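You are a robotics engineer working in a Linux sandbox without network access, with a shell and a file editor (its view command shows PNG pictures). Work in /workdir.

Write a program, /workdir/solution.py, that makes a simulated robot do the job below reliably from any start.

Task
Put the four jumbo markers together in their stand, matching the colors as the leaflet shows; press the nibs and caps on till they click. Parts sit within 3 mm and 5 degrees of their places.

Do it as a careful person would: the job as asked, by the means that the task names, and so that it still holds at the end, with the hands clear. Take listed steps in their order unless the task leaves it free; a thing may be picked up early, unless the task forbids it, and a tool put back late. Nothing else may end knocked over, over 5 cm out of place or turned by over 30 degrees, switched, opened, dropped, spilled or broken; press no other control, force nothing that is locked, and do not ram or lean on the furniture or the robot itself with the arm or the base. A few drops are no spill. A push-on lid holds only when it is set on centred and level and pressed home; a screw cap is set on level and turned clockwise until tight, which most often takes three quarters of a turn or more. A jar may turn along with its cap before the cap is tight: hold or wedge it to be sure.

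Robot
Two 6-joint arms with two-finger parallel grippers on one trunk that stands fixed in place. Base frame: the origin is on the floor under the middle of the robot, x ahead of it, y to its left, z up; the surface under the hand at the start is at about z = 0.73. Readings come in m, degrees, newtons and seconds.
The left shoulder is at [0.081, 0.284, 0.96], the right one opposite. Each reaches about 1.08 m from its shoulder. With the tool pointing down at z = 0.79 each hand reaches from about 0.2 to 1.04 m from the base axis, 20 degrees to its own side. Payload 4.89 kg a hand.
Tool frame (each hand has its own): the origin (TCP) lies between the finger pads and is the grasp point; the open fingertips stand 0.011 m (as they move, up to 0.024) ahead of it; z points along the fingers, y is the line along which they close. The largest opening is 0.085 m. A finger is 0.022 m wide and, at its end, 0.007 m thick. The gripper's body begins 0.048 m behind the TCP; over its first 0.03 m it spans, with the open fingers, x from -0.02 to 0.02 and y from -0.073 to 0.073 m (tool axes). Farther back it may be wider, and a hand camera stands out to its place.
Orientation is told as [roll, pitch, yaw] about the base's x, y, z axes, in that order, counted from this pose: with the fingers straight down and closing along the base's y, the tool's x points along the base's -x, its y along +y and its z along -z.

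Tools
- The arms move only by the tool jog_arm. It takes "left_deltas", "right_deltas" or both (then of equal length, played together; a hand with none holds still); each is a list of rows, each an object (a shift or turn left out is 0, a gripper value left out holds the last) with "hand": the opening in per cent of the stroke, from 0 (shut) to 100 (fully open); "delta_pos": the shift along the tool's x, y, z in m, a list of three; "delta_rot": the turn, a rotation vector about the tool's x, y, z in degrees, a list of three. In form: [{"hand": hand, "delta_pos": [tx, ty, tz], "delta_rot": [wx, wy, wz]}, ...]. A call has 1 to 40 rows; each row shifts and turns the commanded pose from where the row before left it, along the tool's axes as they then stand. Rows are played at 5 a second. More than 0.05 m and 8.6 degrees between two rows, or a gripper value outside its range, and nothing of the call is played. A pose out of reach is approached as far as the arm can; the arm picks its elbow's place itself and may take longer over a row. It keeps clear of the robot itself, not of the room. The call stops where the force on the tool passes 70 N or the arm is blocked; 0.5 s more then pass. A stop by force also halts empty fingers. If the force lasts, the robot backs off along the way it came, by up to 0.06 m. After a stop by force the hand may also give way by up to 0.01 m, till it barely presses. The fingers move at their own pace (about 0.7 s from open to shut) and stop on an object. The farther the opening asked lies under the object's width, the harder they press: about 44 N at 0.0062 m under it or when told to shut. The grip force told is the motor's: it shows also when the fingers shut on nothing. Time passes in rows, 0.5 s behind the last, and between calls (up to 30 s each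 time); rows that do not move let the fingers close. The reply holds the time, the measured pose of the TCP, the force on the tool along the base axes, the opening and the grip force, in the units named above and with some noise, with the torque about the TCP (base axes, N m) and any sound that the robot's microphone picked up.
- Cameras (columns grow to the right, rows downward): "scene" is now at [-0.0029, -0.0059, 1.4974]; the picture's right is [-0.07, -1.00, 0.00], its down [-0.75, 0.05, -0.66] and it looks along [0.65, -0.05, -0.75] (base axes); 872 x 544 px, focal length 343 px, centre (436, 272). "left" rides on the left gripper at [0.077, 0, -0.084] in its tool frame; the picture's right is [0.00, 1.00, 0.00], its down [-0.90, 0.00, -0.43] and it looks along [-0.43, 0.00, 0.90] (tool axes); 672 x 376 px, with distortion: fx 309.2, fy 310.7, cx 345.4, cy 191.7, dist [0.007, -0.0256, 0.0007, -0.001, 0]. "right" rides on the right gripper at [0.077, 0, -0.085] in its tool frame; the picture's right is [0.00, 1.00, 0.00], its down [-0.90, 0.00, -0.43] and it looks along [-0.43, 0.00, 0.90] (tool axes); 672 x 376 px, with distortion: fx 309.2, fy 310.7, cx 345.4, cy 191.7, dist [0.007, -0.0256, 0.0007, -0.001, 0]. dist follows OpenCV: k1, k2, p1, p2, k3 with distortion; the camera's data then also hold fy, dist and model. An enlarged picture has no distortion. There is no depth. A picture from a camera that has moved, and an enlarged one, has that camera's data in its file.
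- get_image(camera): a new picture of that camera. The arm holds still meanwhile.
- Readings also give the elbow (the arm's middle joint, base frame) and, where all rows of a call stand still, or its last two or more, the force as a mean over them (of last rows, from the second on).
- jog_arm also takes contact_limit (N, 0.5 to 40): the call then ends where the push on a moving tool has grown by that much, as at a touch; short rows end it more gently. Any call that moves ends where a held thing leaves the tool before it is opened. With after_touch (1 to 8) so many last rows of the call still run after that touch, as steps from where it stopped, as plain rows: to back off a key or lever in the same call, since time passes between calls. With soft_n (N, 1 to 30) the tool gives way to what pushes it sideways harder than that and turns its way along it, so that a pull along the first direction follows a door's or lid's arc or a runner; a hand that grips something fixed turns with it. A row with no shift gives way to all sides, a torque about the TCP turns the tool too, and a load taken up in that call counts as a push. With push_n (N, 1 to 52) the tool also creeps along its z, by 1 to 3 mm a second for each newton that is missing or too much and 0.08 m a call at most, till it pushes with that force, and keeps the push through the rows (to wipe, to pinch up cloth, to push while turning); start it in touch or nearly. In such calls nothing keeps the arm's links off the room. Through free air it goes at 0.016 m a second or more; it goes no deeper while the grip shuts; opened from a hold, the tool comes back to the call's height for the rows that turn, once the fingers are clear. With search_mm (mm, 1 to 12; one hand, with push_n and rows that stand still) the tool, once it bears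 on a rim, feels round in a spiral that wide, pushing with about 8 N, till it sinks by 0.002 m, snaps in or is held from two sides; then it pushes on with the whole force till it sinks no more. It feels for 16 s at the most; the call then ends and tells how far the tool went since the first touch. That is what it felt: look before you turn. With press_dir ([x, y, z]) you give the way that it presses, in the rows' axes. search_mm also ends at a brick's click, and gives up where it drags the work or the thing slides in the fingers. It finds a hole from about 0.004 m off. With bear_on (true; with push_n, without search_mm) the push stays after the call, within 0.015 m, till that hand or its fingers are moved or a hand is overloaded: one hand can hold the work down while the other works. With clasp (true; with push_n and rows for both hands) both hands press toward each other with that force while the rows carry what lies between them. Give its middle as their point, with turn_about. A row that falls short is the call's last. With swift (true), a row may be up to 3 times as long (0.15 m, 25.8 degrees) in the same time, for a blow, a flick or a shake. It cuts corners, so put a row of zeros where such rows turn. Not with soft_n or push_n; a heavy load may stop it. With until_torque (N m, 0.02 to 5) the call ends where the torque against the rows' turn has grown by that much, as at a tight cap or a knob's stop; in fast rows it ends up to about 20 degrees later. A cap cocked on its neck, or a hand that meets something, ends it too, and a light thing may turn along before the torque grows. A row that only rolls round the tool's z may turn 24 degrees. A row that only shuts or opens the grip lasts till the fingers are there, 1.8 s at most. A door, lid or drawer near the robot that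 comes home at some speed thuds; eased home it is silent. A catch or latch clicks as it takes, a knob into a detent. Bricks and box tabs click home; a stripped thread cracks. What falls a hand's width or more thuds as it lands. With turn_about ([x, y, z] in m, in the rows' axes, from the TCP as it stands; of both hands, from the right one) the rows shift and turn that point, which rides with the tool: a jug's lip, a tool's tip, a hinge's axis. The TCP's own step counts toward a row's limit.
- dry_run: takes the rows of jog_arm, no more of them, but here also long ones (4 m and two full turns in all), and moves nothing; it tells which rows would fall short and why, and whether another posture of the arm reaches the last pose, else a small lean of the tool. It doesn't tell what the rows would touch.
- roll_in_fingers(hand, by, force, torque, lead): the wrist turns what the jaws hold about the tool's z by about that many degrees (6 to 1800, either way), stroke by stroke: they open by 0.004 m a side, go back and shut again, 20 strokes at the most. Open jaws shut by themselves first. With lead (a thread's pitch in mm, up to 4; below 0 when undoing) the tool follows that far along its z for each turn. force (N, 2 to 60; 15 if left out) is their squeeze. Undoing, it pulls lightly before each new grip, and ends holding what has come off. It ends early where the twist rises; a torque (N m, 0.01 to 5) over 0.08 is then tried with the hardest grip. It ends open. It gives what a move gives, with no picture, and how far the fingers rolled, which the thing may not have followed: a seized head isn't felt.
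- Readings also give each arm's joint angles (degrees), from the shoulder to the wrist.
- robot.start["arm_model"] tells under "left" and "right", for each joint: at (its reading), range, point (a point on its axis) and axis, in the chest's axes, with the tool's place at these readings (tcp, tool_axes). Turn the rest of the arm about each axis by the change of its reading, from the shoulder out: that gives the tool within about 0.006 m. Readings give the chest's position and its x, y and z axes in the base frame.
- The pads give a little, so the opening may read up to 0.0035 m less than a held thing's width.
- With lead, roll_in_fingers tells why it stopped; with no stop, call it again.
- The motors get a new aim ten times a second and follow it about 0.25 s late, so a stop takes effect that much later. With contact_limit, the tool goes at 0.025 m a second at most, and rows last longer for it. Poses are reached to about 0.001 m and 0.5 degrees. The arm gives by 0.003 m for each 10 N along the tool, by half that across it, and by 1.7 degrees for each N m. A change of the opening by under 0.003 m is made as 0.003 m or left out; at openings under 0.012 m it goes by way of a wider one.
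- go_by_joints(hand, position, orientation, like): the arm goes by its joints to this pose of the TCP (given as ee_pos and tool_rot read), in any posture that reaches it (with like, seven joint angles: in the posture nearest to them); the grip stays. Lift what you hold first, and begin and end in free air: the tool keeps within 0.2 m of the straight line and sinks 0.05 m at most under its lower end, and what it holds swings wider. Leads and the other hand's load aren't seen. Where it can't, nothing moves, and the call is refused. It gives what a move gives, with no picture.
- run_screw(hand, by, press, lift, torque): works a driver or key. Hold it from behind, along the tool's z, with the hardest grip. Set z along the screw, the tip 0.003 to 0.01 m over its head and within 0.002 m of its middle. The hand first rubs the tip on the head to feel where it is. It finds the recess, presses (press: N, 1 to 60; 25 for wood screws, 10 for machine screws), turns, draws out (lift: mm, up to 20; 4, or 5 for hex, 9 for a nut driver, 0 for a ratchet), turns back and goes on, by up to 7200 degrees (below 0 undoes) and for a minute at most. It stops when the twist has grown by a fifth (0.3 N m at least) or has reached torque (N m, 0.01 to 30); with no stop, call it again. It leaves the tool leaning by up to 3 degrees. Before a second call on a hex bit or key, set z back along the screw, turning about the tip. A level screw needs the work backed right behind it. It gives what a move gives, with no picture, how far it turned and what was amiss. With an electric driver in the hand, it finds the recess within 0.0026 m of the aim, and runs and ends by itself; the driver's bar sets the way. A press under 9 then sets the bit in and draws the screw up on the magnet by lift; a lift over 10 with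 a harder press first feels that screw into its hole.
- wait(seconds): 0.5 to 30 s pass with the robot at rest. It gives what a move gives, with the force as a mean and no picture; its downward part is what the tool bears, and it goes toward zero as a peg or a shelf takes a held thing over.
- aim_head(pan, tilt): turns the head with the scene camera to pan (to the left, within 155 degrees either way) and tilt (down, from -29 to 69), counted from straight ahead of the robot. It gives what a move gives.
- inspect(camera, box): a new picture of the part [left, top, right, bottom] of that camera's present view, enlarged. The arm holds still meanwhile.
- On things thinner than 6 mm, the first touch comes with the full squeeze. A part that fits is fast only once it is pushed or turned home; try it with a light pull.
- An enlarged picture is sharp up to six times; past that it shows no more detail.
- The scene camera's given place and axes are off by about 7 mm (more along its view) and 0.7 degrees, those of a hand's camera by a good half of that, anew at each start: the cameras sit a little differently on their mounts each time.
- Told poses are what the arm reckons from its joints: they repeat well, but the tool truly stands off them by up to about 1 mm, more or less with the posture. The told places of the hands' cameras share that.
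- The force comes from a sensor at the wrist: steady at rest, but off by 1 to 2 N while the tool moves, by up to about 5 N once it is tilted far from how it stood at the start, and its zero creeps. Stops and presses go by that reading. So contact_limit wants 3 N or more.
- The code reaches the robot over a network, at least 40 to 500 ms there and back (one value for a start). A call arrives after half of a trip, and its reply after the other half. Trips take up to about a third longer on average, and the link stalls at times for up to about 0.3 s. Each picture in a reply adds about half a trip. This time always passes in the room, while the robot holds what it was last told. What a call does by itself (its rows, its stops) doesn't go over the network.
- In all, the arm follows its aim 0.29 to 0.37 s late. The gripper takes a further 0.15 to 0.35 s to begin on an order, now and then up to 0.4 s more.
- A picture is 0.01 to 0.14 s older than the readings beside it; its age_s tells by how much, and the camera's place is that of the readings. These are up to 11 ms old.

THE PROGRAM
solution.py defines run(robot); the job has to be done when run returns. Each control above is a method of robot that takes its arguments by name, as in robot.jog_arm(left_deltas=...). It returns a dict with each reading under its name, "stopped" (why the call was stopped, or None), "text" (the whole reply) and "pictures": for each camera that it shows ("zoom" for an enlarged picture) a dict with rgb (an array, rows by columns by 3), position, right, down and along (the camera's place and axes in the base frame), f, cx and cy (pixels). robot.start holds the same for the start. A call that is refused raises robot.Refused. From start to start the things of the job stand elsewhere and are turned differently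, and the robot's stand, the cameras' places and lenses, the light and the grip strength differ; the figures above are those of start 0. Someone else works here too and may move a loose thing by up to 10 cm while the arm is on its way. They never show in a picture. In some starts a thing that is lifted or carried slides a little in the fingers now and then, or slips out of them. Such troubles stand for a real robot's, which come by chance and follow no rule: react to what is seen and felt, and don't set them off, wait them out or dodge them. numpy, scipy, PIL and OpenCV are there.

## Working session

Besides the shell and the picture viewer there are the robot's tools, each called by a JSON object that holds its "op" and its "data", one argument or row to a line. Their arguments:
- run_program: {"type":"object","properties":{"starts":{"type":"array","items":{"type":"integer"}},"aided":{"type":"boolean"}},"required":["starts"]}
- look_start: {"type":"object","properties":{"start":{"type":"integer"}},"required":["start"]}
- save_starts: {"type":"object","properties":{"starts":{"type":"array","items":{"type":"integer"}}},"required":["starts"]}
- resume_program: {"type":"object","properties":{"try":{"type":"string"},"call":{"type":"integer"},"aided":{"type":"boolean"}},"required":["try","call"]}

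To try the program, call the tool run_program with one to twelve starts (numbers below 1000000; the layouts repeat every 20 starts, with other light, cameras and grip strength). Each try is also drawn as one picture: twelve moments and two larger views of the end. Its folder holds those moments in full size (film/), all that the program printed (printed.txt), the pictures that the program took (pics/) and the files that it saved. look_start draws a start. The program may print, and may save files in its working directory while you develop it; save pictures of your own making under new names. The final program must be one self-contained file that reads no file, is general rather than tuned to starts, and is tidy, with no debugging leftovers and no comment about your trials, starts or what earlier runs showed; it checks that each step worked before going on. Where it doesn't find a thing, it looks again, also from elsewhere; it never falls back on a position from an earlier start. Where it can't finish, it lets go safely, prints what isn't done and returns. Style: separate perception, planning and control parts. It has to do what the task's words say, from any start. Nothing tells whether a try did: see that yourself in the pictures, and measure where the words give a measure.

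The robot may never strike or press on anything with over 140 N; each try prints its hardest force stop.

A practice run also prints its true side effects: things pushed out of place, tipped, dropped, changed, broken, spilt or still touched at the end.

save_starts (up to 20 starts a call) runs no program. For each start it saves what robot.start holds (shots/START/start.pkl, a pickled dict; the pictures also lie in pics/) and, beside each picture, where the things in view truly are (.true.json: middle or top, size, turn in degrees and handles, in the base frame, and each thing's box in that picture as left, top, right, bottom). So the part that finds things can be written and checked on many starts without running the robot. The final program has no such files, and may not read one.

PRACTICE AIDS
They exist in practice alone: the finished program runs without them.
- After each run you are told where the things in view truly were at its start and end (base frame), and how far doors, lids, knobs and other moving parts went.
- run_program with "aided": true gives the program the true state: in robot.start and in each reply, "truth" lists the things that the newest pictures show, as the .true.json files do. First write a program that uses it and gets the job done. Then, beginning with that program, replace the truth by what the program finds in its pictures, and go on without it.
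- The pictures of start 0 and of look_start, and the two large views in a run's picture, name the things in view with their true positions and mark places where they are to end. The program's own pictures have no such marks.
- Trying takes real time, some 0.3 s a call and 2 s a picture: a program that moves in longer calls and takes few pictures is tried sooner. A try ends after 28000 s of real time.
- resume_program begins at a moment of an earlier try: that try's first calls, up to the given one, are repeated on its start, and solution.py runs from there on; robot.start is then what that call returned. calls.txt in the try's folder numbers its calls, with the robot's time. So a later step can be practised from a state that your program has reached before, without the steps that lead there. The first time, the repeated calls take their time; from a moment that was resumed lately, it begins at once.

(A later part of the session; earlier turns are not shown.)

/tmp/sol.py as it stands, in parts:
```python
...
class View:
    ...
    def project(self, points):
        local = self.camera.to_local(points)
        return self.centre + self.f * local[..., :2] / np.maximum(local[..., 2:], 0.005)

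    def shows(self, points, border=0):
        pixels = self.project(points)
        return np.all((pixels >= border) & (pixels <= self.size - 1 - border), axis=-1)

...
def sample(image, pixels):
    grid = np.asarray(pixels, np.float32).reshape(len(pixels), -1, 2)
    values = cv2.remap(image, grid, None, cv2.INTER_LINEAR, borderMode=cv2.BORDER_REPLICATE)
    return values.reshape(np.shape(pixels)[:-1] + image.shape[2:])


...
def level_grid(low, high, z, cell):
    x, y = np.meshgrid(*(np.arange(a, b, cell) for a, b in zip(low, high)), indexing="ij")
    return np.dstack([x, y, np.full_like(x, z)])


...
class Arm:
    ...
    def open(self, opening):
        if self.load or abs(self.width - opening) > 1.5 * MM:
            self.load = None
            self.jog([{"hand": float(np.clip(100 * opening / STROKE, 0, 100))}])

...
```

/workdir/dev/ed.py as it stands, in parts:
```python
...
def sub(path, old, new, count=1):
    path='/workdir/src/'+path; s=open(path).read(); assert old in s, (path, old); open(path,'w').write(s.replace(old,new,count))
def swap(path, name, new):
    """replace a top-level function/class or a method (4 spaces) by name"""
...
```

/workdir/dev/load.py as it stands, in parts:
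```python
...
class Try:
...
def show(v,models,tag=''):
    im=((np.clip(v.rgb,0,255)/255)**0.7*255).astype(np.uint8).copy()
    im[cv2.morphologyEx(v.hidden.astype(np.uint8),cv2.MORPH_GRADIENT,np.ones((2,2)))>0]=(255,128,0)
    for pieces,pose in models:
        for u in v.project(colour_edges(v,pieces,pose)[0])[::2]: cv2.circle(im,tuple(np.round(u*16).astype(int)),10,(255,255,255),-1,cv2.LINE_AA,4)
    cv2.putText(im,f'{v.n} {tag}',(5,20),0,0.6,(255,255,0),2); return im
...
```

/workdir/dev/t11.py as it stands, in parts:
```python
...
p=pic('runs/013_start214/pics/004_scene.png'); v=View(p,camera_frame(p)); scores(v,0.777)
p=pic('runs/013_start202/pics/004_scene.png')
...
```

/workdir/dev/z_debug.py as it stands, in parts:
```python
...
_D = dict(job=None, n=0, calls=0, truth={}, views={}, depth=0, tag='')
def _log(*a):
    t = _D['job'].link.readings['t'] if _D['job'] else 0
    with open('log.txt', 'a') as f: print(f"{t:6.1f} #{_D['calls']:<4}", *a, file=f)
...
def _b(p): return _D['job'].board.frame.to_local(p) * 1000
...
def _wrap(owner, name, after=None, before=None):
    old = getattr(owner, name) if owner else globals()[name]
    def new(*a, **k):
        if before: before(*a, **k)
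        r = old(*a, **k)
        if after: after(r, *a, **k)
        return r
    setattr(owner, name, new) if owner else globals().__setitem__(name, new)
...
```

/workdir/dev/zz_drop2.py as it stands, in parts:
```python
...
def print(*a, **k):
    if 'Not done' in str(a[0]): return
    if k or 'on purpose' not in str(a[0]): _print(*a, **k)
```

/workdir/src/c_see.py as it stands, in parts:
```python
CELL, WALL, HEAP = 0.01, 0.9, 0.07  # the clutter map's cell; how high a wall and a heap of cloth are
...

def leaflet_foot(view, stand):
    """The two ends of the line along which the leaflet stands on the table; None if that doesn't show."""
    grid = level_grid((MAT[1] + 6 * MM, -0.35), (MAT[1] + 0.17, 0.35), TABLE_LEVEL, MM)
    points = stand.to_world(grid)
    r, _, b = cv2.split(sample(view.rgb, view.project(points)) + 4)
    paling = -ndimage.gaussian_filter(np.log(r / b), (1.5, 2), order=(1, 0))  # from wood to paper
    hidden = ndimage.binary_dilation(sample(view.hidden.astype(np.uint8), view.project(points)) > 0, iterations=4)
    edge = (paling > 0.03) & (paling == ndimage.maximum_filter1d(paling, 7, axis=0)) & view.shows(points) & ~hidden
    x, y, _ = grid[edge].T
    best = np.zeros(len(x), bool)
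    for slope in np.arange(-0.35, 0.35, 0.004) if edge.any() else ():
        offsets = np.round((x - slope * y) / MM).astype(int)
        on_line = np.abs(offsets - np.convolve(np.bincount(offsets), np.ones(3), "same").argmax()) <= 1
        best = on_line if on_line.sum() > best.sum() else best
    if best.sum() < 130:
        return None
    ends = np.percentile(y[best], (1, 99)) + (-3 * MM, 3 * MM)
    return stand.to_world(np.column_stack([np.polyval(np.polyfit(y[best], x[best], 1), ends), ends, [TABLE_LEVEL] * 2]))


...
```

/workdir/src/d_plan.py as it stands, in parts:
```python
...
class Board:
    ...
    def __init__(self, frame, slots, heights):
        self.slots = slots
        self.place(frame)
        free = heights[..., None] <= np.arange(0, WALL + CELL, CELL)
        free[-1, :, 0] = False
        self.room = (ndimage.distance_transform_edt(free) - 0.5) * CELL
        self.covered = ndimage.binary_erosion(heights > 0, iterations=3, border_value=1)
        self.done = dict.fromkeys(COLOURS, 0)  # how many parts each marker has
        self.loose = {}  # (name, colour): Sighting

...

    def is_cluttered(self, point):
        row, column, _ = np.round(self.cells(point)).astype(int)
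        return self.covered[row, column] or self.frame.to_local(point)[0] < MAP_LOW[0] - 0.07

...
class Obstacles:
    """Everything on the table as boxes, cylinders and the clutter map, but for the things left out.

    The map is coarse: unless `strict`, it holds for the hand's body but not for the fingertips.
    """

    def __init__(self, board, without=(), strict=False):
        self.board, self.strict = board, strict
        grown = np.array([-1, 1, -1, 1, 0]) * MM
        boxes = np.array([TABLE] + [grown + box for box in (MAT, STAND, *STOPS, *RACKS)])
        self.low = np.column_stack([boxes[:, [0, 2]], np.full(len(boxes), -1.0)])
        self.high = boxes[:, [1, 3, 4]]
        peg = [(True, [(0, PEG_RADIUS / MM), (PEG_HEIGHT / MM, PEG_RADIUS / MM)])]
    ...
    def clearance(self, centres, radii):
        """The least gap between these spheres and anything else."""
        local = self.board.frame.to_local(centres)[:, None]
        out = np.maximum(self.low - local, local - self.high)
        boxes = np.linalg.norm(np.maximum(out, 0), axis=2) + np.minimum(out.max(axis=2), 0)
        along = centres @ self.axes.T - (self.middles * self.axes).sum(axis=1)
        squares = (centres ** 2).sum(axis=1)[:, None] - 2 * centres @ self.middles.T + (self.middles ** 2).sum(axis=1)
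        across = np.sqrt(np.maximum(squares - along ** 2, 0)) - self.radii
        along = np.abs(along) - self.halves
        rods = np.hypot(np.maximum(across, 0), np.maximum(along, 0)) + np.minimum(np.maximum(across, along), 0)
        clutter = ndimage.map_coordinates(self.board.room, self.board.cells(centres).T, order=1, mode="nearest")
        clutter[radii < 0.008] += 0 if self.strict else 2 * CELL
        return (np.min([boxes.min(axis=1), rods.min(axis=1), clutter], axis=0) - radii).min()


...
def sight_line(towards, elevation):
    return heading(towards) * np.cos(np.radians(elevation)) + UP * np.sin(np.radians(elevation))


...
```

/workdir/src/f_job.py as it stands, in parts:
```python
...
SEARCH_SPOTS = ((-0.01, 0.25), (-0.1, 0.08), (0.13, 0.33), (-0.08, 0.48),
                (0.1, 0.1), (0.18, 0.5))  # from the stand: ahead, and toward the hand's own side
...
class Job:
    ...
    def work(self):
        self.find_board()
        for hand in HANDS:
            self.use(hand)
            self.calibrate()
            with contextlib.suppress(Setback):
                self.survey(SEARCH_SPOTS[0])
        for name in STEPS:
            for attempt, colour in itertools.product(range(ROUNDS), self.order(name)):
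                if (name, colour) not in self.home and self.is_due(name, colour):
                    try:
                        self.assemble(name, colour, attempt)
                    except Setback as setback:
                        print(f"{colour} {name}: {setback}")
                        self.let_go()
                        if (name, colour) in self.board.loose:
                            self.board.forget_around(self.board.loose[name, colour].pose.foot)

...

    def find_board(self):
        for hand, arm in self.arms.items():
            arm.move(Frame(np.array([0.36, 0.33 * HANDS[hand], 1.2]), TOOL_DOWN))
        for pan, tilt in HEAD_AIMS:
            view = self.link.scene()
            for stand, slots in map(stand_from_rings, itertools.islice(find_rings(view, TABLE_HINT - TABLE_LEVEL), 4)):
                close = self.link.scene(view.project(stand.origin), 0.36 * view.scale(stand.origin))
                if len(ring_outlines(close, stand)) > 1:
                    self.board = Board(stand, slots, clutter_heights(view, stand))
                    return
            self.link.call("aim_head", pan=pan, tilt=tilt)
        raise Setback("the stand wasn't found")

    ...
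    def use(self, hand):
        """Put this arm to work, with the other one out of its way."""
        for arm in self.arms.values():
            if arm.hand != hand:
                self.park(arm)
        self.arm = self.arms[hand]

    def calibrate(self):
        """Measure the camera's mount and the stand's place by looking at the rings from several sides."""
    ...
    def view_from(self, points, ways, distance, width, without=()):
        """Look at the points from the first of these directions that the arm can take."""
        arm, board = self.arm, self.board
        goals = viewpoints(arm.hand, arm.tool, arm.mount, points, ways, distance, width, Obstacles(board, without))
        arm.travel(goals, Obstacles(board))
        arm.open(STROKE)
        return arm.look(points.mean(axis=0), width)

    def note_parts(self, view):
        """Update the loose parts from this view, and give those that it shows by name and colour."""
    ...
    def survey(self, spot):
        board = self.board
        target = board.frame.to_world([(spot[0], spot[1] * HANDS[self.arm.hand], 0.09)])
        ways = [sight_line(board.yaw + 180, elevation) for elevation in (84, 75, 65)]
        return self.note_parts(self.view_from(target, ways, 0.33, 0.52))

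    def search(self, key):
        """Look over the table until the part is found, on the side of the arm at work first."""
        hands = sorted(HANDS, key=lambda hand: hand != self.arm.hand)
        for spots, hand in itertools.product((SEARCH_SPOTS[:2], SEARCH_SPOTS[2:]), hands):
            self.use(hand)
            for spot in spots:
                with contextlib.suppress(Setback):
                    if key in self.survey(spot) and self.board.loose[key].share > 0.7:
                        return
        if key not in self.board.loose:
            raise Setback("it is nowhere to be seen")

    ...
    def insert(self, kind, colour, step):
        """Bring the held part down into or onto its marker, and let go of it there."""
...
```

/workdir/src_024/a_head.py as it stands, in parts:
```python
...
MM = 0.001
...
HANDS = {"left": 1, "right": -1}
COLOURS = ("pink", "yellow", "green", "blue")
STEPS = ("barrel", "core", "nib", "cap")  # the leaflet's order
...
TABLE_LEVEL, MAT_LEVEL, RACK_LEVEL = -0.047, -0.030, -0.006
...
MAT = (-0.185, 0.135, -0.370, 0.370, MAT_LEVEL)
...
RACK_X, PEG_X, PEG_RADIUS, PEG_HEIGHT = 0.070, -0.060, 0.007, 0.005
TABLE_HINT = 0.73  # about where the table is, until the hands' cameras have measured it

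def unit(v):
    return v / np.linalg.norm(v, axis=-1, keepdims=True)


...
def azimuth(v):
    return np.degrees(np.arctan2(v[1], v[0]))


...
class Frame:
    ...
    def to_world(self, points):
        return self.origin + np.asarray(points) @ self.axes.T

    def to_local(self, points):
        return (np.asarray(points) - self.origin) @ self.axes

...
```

```bash
cd /workdir; python - <<'EOF'
import sys; sys.path.insert(0,'/workdir/dev')
from ed import *
swap('c_see.py','leaflet_foot','''def leaflet_foot(views, stand):
    """The two ends of the line along which the leaflet stands on the table; None if that doesn't show."""
    grid = level_grid((MAT[1] + 6 * MM, -0.4), (MAT[1] + 0.17, 0.4), TABLE_LEVEL, MM)
    points, edge = stand.to_world(grid), np.zeros(grid.shape[:2], bool)
    for view in views:
        pixels = view.project(points)
        r, _, b = cv2.split(sample(view.rgb, pixels) + 4)
        paling = -ndimage.gaussian_filter(np.log(r / b), (1.5, 2), order=(1, 0))  # from wood to paper
        shown = ndimage.binary_erosion(view.shows(points) & (sample(np.uint8(view.hidden), pixels) == 0), iterations=4)
        edge |= shown & (paling > 0.03) & (paling == ndimage.maximum_filter1d(paling, 7, axis=0))
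    x, y, _ = grid[edge].T
    best = np.zeros(len(x), bool)
    for slope in np.arange(-0.3, 0.3, 0.004) if edge.any() else ():
        offsets = np.round((x - slope * y) / MM).astype(int)
        near = np.abs(offsets - np.convolve(np.bincount(offsets), np.ones(3), "same").argmax()) <= 2
        best = near if near.sum() > best.sum() else best
    if best.sum() < 200:
        return None
    ends = np.percentile(y[best], (1, 99)) + (-5 * MM, 5 * MM)
    return stand.to_world(np.column_stack([np.polyval(np.polyfit(y[best], x[best], 1), ends), ends, [TABLE_LEVEL] * 2]))
''')
sub('a_head.py','''TABLE_HINT =''','''LEAFLET_LEAN = 30  # the leaflet is a tent card behind the board
TABLE_HINT =''')
sub('d_plan.py','''        self.done = dict.fromkeys(COLOURS, 0)  # how many parts each marker has
''','''        self.leaflet = None  # the two ends of its foot, once a hand's camera has shown them
        self.done = dict.fromkeys(COLOURS, 0)  # how many parts each marker has
''')
sub('d_plan.py','''    def is_cluttered(self, point):''','''    def leaflet_gaps(self, points):
        """How far the points are in front of the leaflet's face, and how far beyond its nearer side."""
        if self.leaflet is None:
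            return np.ones((2, len(points)))
        way, offsets = self.leaflet[1] - self.leaflet[0], points - self.leaflet.mean(axis=0)
        face = sight_line(azimuth(way) + 90, LEAFLET_LEAN)
        return offsets @ face - MM, np.abs(offsets @ unit(way)) - np.linalg.norm(way) / 2

    def is_cluttered(self, point):''')
sub('d_plan.py','''    """Everything on the table as boxes, cylinders and the clutter map, but for the things left out.

    The map is coarse: unless `strict`, it holds for the hand's body but not for the fingertips.
''','''    """Everything on the table as boxes, cylinders, the leaflet and the clutter map, but for the things left out.

    The map is coarse: it holds for the fingertips only if `strict`, and never in front of the leaflet.
''')
sub('d_plan.py','''        clutter[radii < 0.008] += 0 if self.strict else 2 * CELL
        return (np.min([boxes.min(axis=1), rods.min(axis=1), clutter], axis=0) - radii).min()
''','''        before, beside = self.board.leaflet_gaps(centres)
        clutter += (radii < 0.008) * np.where(beside < 0, 1, 0 if self.strict else 2 * CELL)
        return (np.min([boxes.min(axis=1), rods.min(axis=1), np.maximum(before, beside), clutter], axis=0) - radii).min()
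''')
sub('f_job.py','''        self.find_board()
        for hand in HANDS:
            self.use(hand)
            self.calibrate()
            with contextlib.suppress(Setback):
                self.survey(SEARCH_SPOTS[0])
        for name in STEPS:''','''        self.get_to_know()
        for name in STEPS:''')
sub('f_job.py','''    def find_board(self):''','''    def get_to_know(self):
        """Find the board, check each hand's camera on it, and look over both sides."""
        self.find_board()
        views = []
        for hand in HANDS:
            self.use(hand)
            self.calibrate()
            with contextlib.suppress(Setback):
                views.append(self.overview(SEARCH_SPOTS[0]))
                self.note_parts(views[-1])
        self.board.leaflet = leaflet_foot(views, self.board.frame)

    def find_board(self):''')
swap('f_job.py','survey','''    def overview(self, spot):
        board = self.board
        target = board.frame.to_world([(spot[0], spot[1] * HANDS[self.arm.hand], 0.09)])
        return self.view_from(target, [sight_line(board.yaw + 180, elevation) for elevation in (84, 75, 65)], 0.33, 0.52)
''')
sub('f_job.py','if key in self.survey(spot) and','if key in self.note_parts(self.overview(spot)) and')
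s=open('dev/z_debug.py').read()
s+='''_wrap(None, 'leaflet_foot', lambda r, *a: (_log('leaflet', None if r is None else _b(r)[:, :2].ravel()), _D.update(leaflet=r)))
'''
open('dev/z_debug.py','w').write(s)
EOF
grep -n "survey" src/*.py dev/z*.py; dev/mk.sh; python dev/lint.py
cat > dev/t30.py <<'EOF'
from load import *
ims=[]
for d in sorted(glob.glob('runs/042*'))+sorted(glob.glob('runs/023*'))+sorted(glob.glob('runs/01[56]*')):
    try: t=Try(d)
    except Exception as e: print(d,'skip'); continue
    ns=[n for n in sorted(t.p['views']) if t.board.frame.to_local(t.p['views'][n]['camera'][0])[2]>0.38][:2]
    t0=time.time(); e=leaflet_foot([t.view(n) for n in ns],t.board.frame)
    if e is None: print(d,ns,None); continue
    l=t.board.frame.to_local(e)[:,:2]*1000
    print(d[-3:],ns,l.ravel().round().astype(int),'len %.0f yaw %.1f'%(np.linalg.norm(l[1]-l[0]),azimuth(e[1]-e[0])-90),'%.1fs'%(time.time()-t0))
EOF
python dev/t30.py
```

```text
1838 solution.py
2 long
837 return (np.min([boxes.min(axis=1), rods.min(axis=1), np.maximum(before, beside), clutter], axis=0) - radii).min()
1534 return self.view_from(target, [sight_line(board.yaw + 180, elevation) for elevation in (84, 75, 65)], 0.33, 0.52)
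401 [21, 38] [ 168 -142  209  283] len 428 yaw -5.4 0.1s
404 [21, 38] [ 187 -263  200  160] len 423 yaw -1.7 0.1s
407 [21, 38] [ 199 -220  184  201] len 422 yaw 1.7 0.1s
412 [21, 38] [ 189 -115  184  329] len 444 yaw 0.8 0.1s
413 [21, 38] [ 172 -203  175  221] len 424 yaw -0.4 0.1s
416 [21, 38] [ 154 -175  209  242] len 420 yaw -7.7 0.1s
321 [21, 38] [ 168 -146  208  283] len 430 yaw -5.4 0.1s
323 [21, 38] [ 203 -257  191  168] len 424 yaw 1.8 0.1s
324 [21, 38] [ 185 -262  198  159] len 421 yaw -1.9 0.1s
327 [19, 36] [ 197 -222  186  201] len 423 yaw 1.9 0.1s
330 [21, 38] [ 161 -198  189  221] len 419 yaw -3.8 0.1s
331 [21, 38] [ 208 -283  157  142] len 428 yaw 6.9 0.1s
332 [21, 38] [ 190 -117  182  297] len 415 yaw 0.7 0.1s
333 [21, 38] [ 172 -200  173  220] len 420 yaw -0.5 0.1s
337 [21, 38] [ 205 -248  169  173] len 422 yaw 4.8 0.1s
339 [21, 38] [ 193 -230  156  187] len 419 yaw 5.0 0.1s
202 [19, 36] [ 155 -155  225  262] len 422 yaw -9.5 0.1s
204 [21, 38] [ 187 -262  199  160] len 422 yaw -1.7 0.1s
210 [21, 38] [ 161 -197  189  221] len 419 yaw -3.8 0.1s
214 [21, 38] [ 215 -283  173  288] len 573 yaw 4.4 0.1s
220 [21, 41] [ 193 -264  161  155] len 421 yaw 4.3 0.1s
222 [21, 38] [ 157 -152  224  262] len 420 yaw -9.4 0.1s
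225 [21, 38] [ 229 -220  157  172] len 398 yaw 10.7 0.1s
226 [21, 38] [ 180 -159  218  259] len 420 yaw -5.4 0.1s
228 [21, 38] [ 209 -235  159  184] len 422 yaw 6.7 0.1s
229 [21, 38] [ 193 -172  205  253] len 425 yaw -1.6 0.1s
233 [19, 36] [ 173 -201  175  220] len 420 yaw -0.4 0.1s
234 [21, 38] [ 215 -282  168  289] len 573 yaw 4.6 0.1s
235 [21, 38] [ 167 -278  167  147] len 425 yaw -0.1 0.1s
236 [21, 38] [ 155 -175  211  242] len 420 yaw -7.7 0.1s
237 [19, 36] [ 206 -246  168  172] len 420 yaw 4.9 0.1s
238 [21, 38] [ 174 -133  198  294] len 428 yaw -3.3 0.1s
```

```bash
cd /workdir; python - <<'EOF'
import sys; sys.path.insert(0,'/workdir/dev')
from ed import *
sub('c_see.py','''    ends = np.percentile(y[best], (1, 99)) + (-5 * MM, 5 * MM)
    return stand.to_world(np.column_stack([np.polyval(np.polyfit(y[best], x[best], 1), ends), ends, [TABLE_LEVEL] * 2]))
''','''    best = max((best & (y >= start) & (y < start + LEAFLET_WIDTH) for start in y[best]), key=np.sum)
    ends = np.percentile(y[best], (1, 99)) + (-5 * MM, 5 * MM)
    return stand.to_world([(np.polyval(np.polyfit(y[best], x[best], 1), end), end, TABLE_LEVEL) for end in ends])
''')
sub('a_head.py','LEAFLET_LEAN = 30 ','LEAFLET_WIDTH, LEAFLET_LEAN = 0.42, 30 ')
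sub('d_plan.py','''        return (np.min([boxes.min(axis=1), rods.min(axis=1), np.maximum(before, beside), clutter], axis=0) - radii).min()
''','''        gaps = [boxes.min(axis=1), rods.min(axis=1), np.maximum(before, beside), clutter]
        return (np.min(gaps, axis=0) - radii).min()
''')
sub('f_job.py','''        return self.view_from(target, [sight_line(board.yaw + 180, elevation) for elevation in (84, 75, 65)], 0.33, 0.52)
''','''        ways = [sight_line(board.yaw + 180, elevation) for elevation in (84, 75, 65)]
        return self.view_from(target, ways, 0.33, 0.52)
''')
EOF
dev/mk.sh; python dev/lint.py; python dev/t30.py | awk '{print $1,$(NF-3),$(NF-1)}' | tr '\n' ';'; echo; dev/lg.sh 042_start412 200 99999 150 | grep -v "noway\|target\|held\|dry" | sed -n '/MESS core/,$p' | head -40;  grep "seen" runs/042_start412/log.txt | tail -14 | tr -s ' ' | cut -c1-100
```

```text
1841 solution.py
0 long
401 426 -5.5;404 421 -1.7;407 422 1.7;412 410 0.7;413 421 -0.4;416 420 -7.7;321 424 -5.5;323 422 1.8;324 421 -1.9;327 421 1.9;330 419 -3.8;331 426 6.9;332 415 0.7;333 420 -0.5;337 422 4.8;339 419 5.0;202 422 -9.5;204 421 -1.7;210 419 -3.8;214 423 4.4;220 421 4.3;222 420 -9.4;225 398 10.7;226 420 -5.4;228 422 6.7;229 421 -1.6;233 420 -0.4;234 423 4.6;235 422 -0.1;236 420 -7.7;237 420 4.9;238 422 -3.3;
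 460.5 #277 MESS core yellow groove 0.142 -0.098
 463.4 #279 SETBACK (messed up on purpose)
 466.2 #280 == yellow core 1
 474.4 #287 seating 284 [-0.2 28. 0.4] lean [0.2 0.4] proud None true (-69.0, 90)
 510.6 #312 orient yellow core [141.6 -49.9 -41.1] az -90 lean 90.0 0.96 err [-0. 0.5 0.4] tilt 90 
 510.6 #312 roll_out [141.6 -49.9 -41.1] az -90 lean 90.0
 518.0 #316 refine 316 [142. -50. -41.6] az -90 lean 89.8 moved [-0.2 -0.1 -0.3] 0.65 err [0. 0.4 0. ] tilt 90
 575.4 #343 rolled True
 585.8 #350 orient yellow core [ 155.6 -138.1 -41.2] az 90 lean 90.0 0.98 err [-0.3 0.3 0.3] tilt 90 
 585.8 #350 roll_out [ 155.6 -138.1 -41.2] az 90 lean 90.0
 592.4 #354 refine 354 [ 155.5 -138.1 -41.6] az 90 lean 89.9 moved [ 0.1 -0.1 -0.2] 0.99 err [-0.3 0.3 0. ] tilt 90
 622.8 #369 rolled True
 632.5 #376 orient yellow core [ 161.8 -138.2 -41.3] az 90 lean 90.0 0.99 err [-0.2 -0.8 0.2] tilt 90 
 642.3 #379 pick right w 10 play 9 h 44 yaw 180 tilt -25 roll 0
 642.3 #380 refine 380 [ 161.4 -138.2 -41.7] az 90 lean 89.7 moved [-0.1 -0. 0.1] 1.00 err [-0.4 -0.8 0.1] tilt 90
 653.4 #386 picked w 10.5 g 45
 675.9 #396 laid down
 687.8 #403 orient yellow core [-155.5 -188.3 -23.8] az -45 lean 90.0 0.99 err [0.2 0.3 0.6] tilt 90 
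 694.6 #406 pick right w 10 play 14 h 80 yaw 0 tilt -45 roll 0.0
 694.6 #407 refine 407 [-155.5 -188.3 -23.8] az -45 lean 90.0 moved [0. 0. 0.] 0.00 err [18.2 53.3 0.6] tilt 90
 697.5 #408 == yellow core 2
 705.0 #415 seating 412 [ 0.1 28. 0.2] lean [0.4 0.3] proud None true (-52.0, 90)
 719.8 #424 orient yellow core [-114. -301.4 -21.4] az 17 lean 13.7 0.11 err [ 38.7 -25.6 45.9] tilt 90 
 726.6 #427 end cpu 53
 498.6 #306 seen 306 pco 0.97; yco 0.90; gca 1.00; gco 0.94; bca 0.98; bco 1.00
 510.6 #312 seen 309 yco 0.97
 510.6 #312 seen 312 yco 0.99
 585.8 #350 seen 347 yco 0.99
 585.8 #350 seen 350 yco 0.99
 632.5 #376 seen 373 yco 0.98
 632.5 #376 seen 376 yco 0.98
 687.8 #403 seen 400 yni 0.98; yco 0.98
 687.8 #403 seen 403 yni 0.99; yco 1.00
 694.6 #407 SETBACK it isn't where it was seen before
 708.5 #418 seen 418 pca 0.98; pco 0.97; yca 1.00; yni 0.99; yco 0.85; gca 0.94; gco 0.96; bca 1.00;
 719.8 #424 seen 421 
 719.8 #424 seen 424 yca 1.00; yni 0.93
 719.8 #424 SETBACK it isn't where it was seen before
```

```bash
cd /workdir; wc -l src/*.py; cat dev/zz_drop2.py; cat dev/mk.sh; ls runs | tail -20
```

```text
  185 src/a_head.py
  260 src/b_see.py
  268 src/c_see.py
  460 src/d_plan.py
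  218 src/e_control.py
  450 src/f_job.py
 1841 total


# ---------------- dev experiment: the robot drops / misplaces parts itself, then recovers them
_X = {}
_insert = Job.insert
_EDGES = dict(matfar=lambda r, u: (0.135 + r, 0.33 * np.sign(u), 90, MAT_LEVEL), groove=lambda r, u: (0.135 + r, 0.12 * u, 90, MAT_LEVEL),
    leaflet=lambda r, u: (0.16 + r, 0.12 * u, 90, MAT_LEVEL), matnear=lambda r, u: (-0.185 - r, 0.3 * u, 90, MAT_LEVEL),
    matside=lambda r, u: (-0.08, (0.37 + r) * np.sign(u), 0, MAT_LEVEL), standnear=lambda r, u: (-0.027 - r, 0.03 * u, 90, 0), standfar=lambda r, u: (0.027 + r, 0.03 * u, 90, 0),
    racknear=lambda r, u: (0.052 - r, 0.24 * np.sign(u), 90, RACK_LEVEL), rackfar=lambda r, u: (0.088 + r, 0.24 * np.sign(u), 90, RACK_LEVEL))
_EDGES['gap'] = lambda r, u: (0.043, 0.125 * np.sign(u), 90, RACK_LEVEL)
def _mess(job, kind, colour, step):
    rng, arm, board = _X['rng'], job.arm, job.board
    todo = _X['todo'].get((STEPS[step], colour))
    if not todo: return _insert(job, kind, colour, step)
    what, held, tag = todo.pop(0), arm.load.held, []
    def goals():
        for _ in range(40):
            if what == 'drop':
                y = HANDS[arm.hand] * rng.uniform(0, 0.2); x = rng.uniform(-0.04, 0.07)
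                tag[:] = ['drop', round(x, 3), round(y, 3)]
                yield tool_for(held, Pose(board.frame.to_world([x, y, rng.uniform(0.1, 0.14)]), unit(UP + rng.normal(0, 0.08, 3))), board.yaw)
            else:
                e = what if what in _EDGES else rng.choice(list(_EDGES)); x, y, az, top = _EDGES[e](kind.radius + 2 * MM, HANDS[arm.hand] * rng.uniform(0, 1))
                axis = heading(board.yaw + az + rng.choice([0, 180])); pose = Pose(board.frame.to_world([x, y, board.floor(board.frame.to_world([x, y, 0]), 0) + kind.radius + 3 * MM]) - axis * kind.length / 2, unit(axis + UP * rng.uniform(0.7, 3)))
                for yaw in (0, 180):
                    t = tool_for(held, pose, azimuth(axis) + yaw); tag[:] = [e, round(x, 3), round(y, 3)]
                    if angle_between(t.axes[:, 2], -UP) < 62 and clearance(arm.hand, t, hand_spheres(arm.width + 0.006), Obstacles(board)) > 2 * MM: yield t.shifted(0.04 * UP)
    goal = arm.travel(goals(), Obstacles(board))
    if what != 'drop': arm.settle(goal.shifted(-0.04 * UP))
    _log('MESS', STEPS[step], colour, *tag)
    arm.open(arm.width + 0.012); arm.shift(0.04 * UP)
    raise Setback('(messed up on purpose)')
Job.insert = _mess
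def _work(self):
    self.find_board()
    _X['rng'] = rng = np.random.default_rng(int(abs(self.board.frame.origin[0]) * 1e6))
    _X['todo'] = {('core', 'yellow'): ['groove'], ('barrel','blue'): ['groove'], ('nib', 'yellow'): ['groove']}
    self.find_board = lambda: None
    self.order = lambda name: dict(barrel=['yellow', 'blue'], core=['yellow'], nib=['yellow'], cap=['yellow']).get(name, [])
    _old_work(self)
_old_work, Job.work = Job.work, _work
ROUNDS = 3
_print = print
def print(*a, **k):
    if 'Not done' in str(a[0]): return
    if k or 'on purpose' not in str(a[0]): _print(*a, **k)
#!/bin/bash
# mk.sh [extra files]: solution.py = src + extras
cd /workdir && cat src/*.py "$@" > solution.py && python -c "import ast;ast.parse(open('solution.py').read())" && wc -l solution.py
028_start416
029_start416
030_start416
031_start416
032_start416
033_start416
034_start416
035_start416
036_start416
037_start416
038_start416
039_start413
040_start413
041_start413
042_start401
042_start404
042_start407
042_start412
042_start413
042_start416
```

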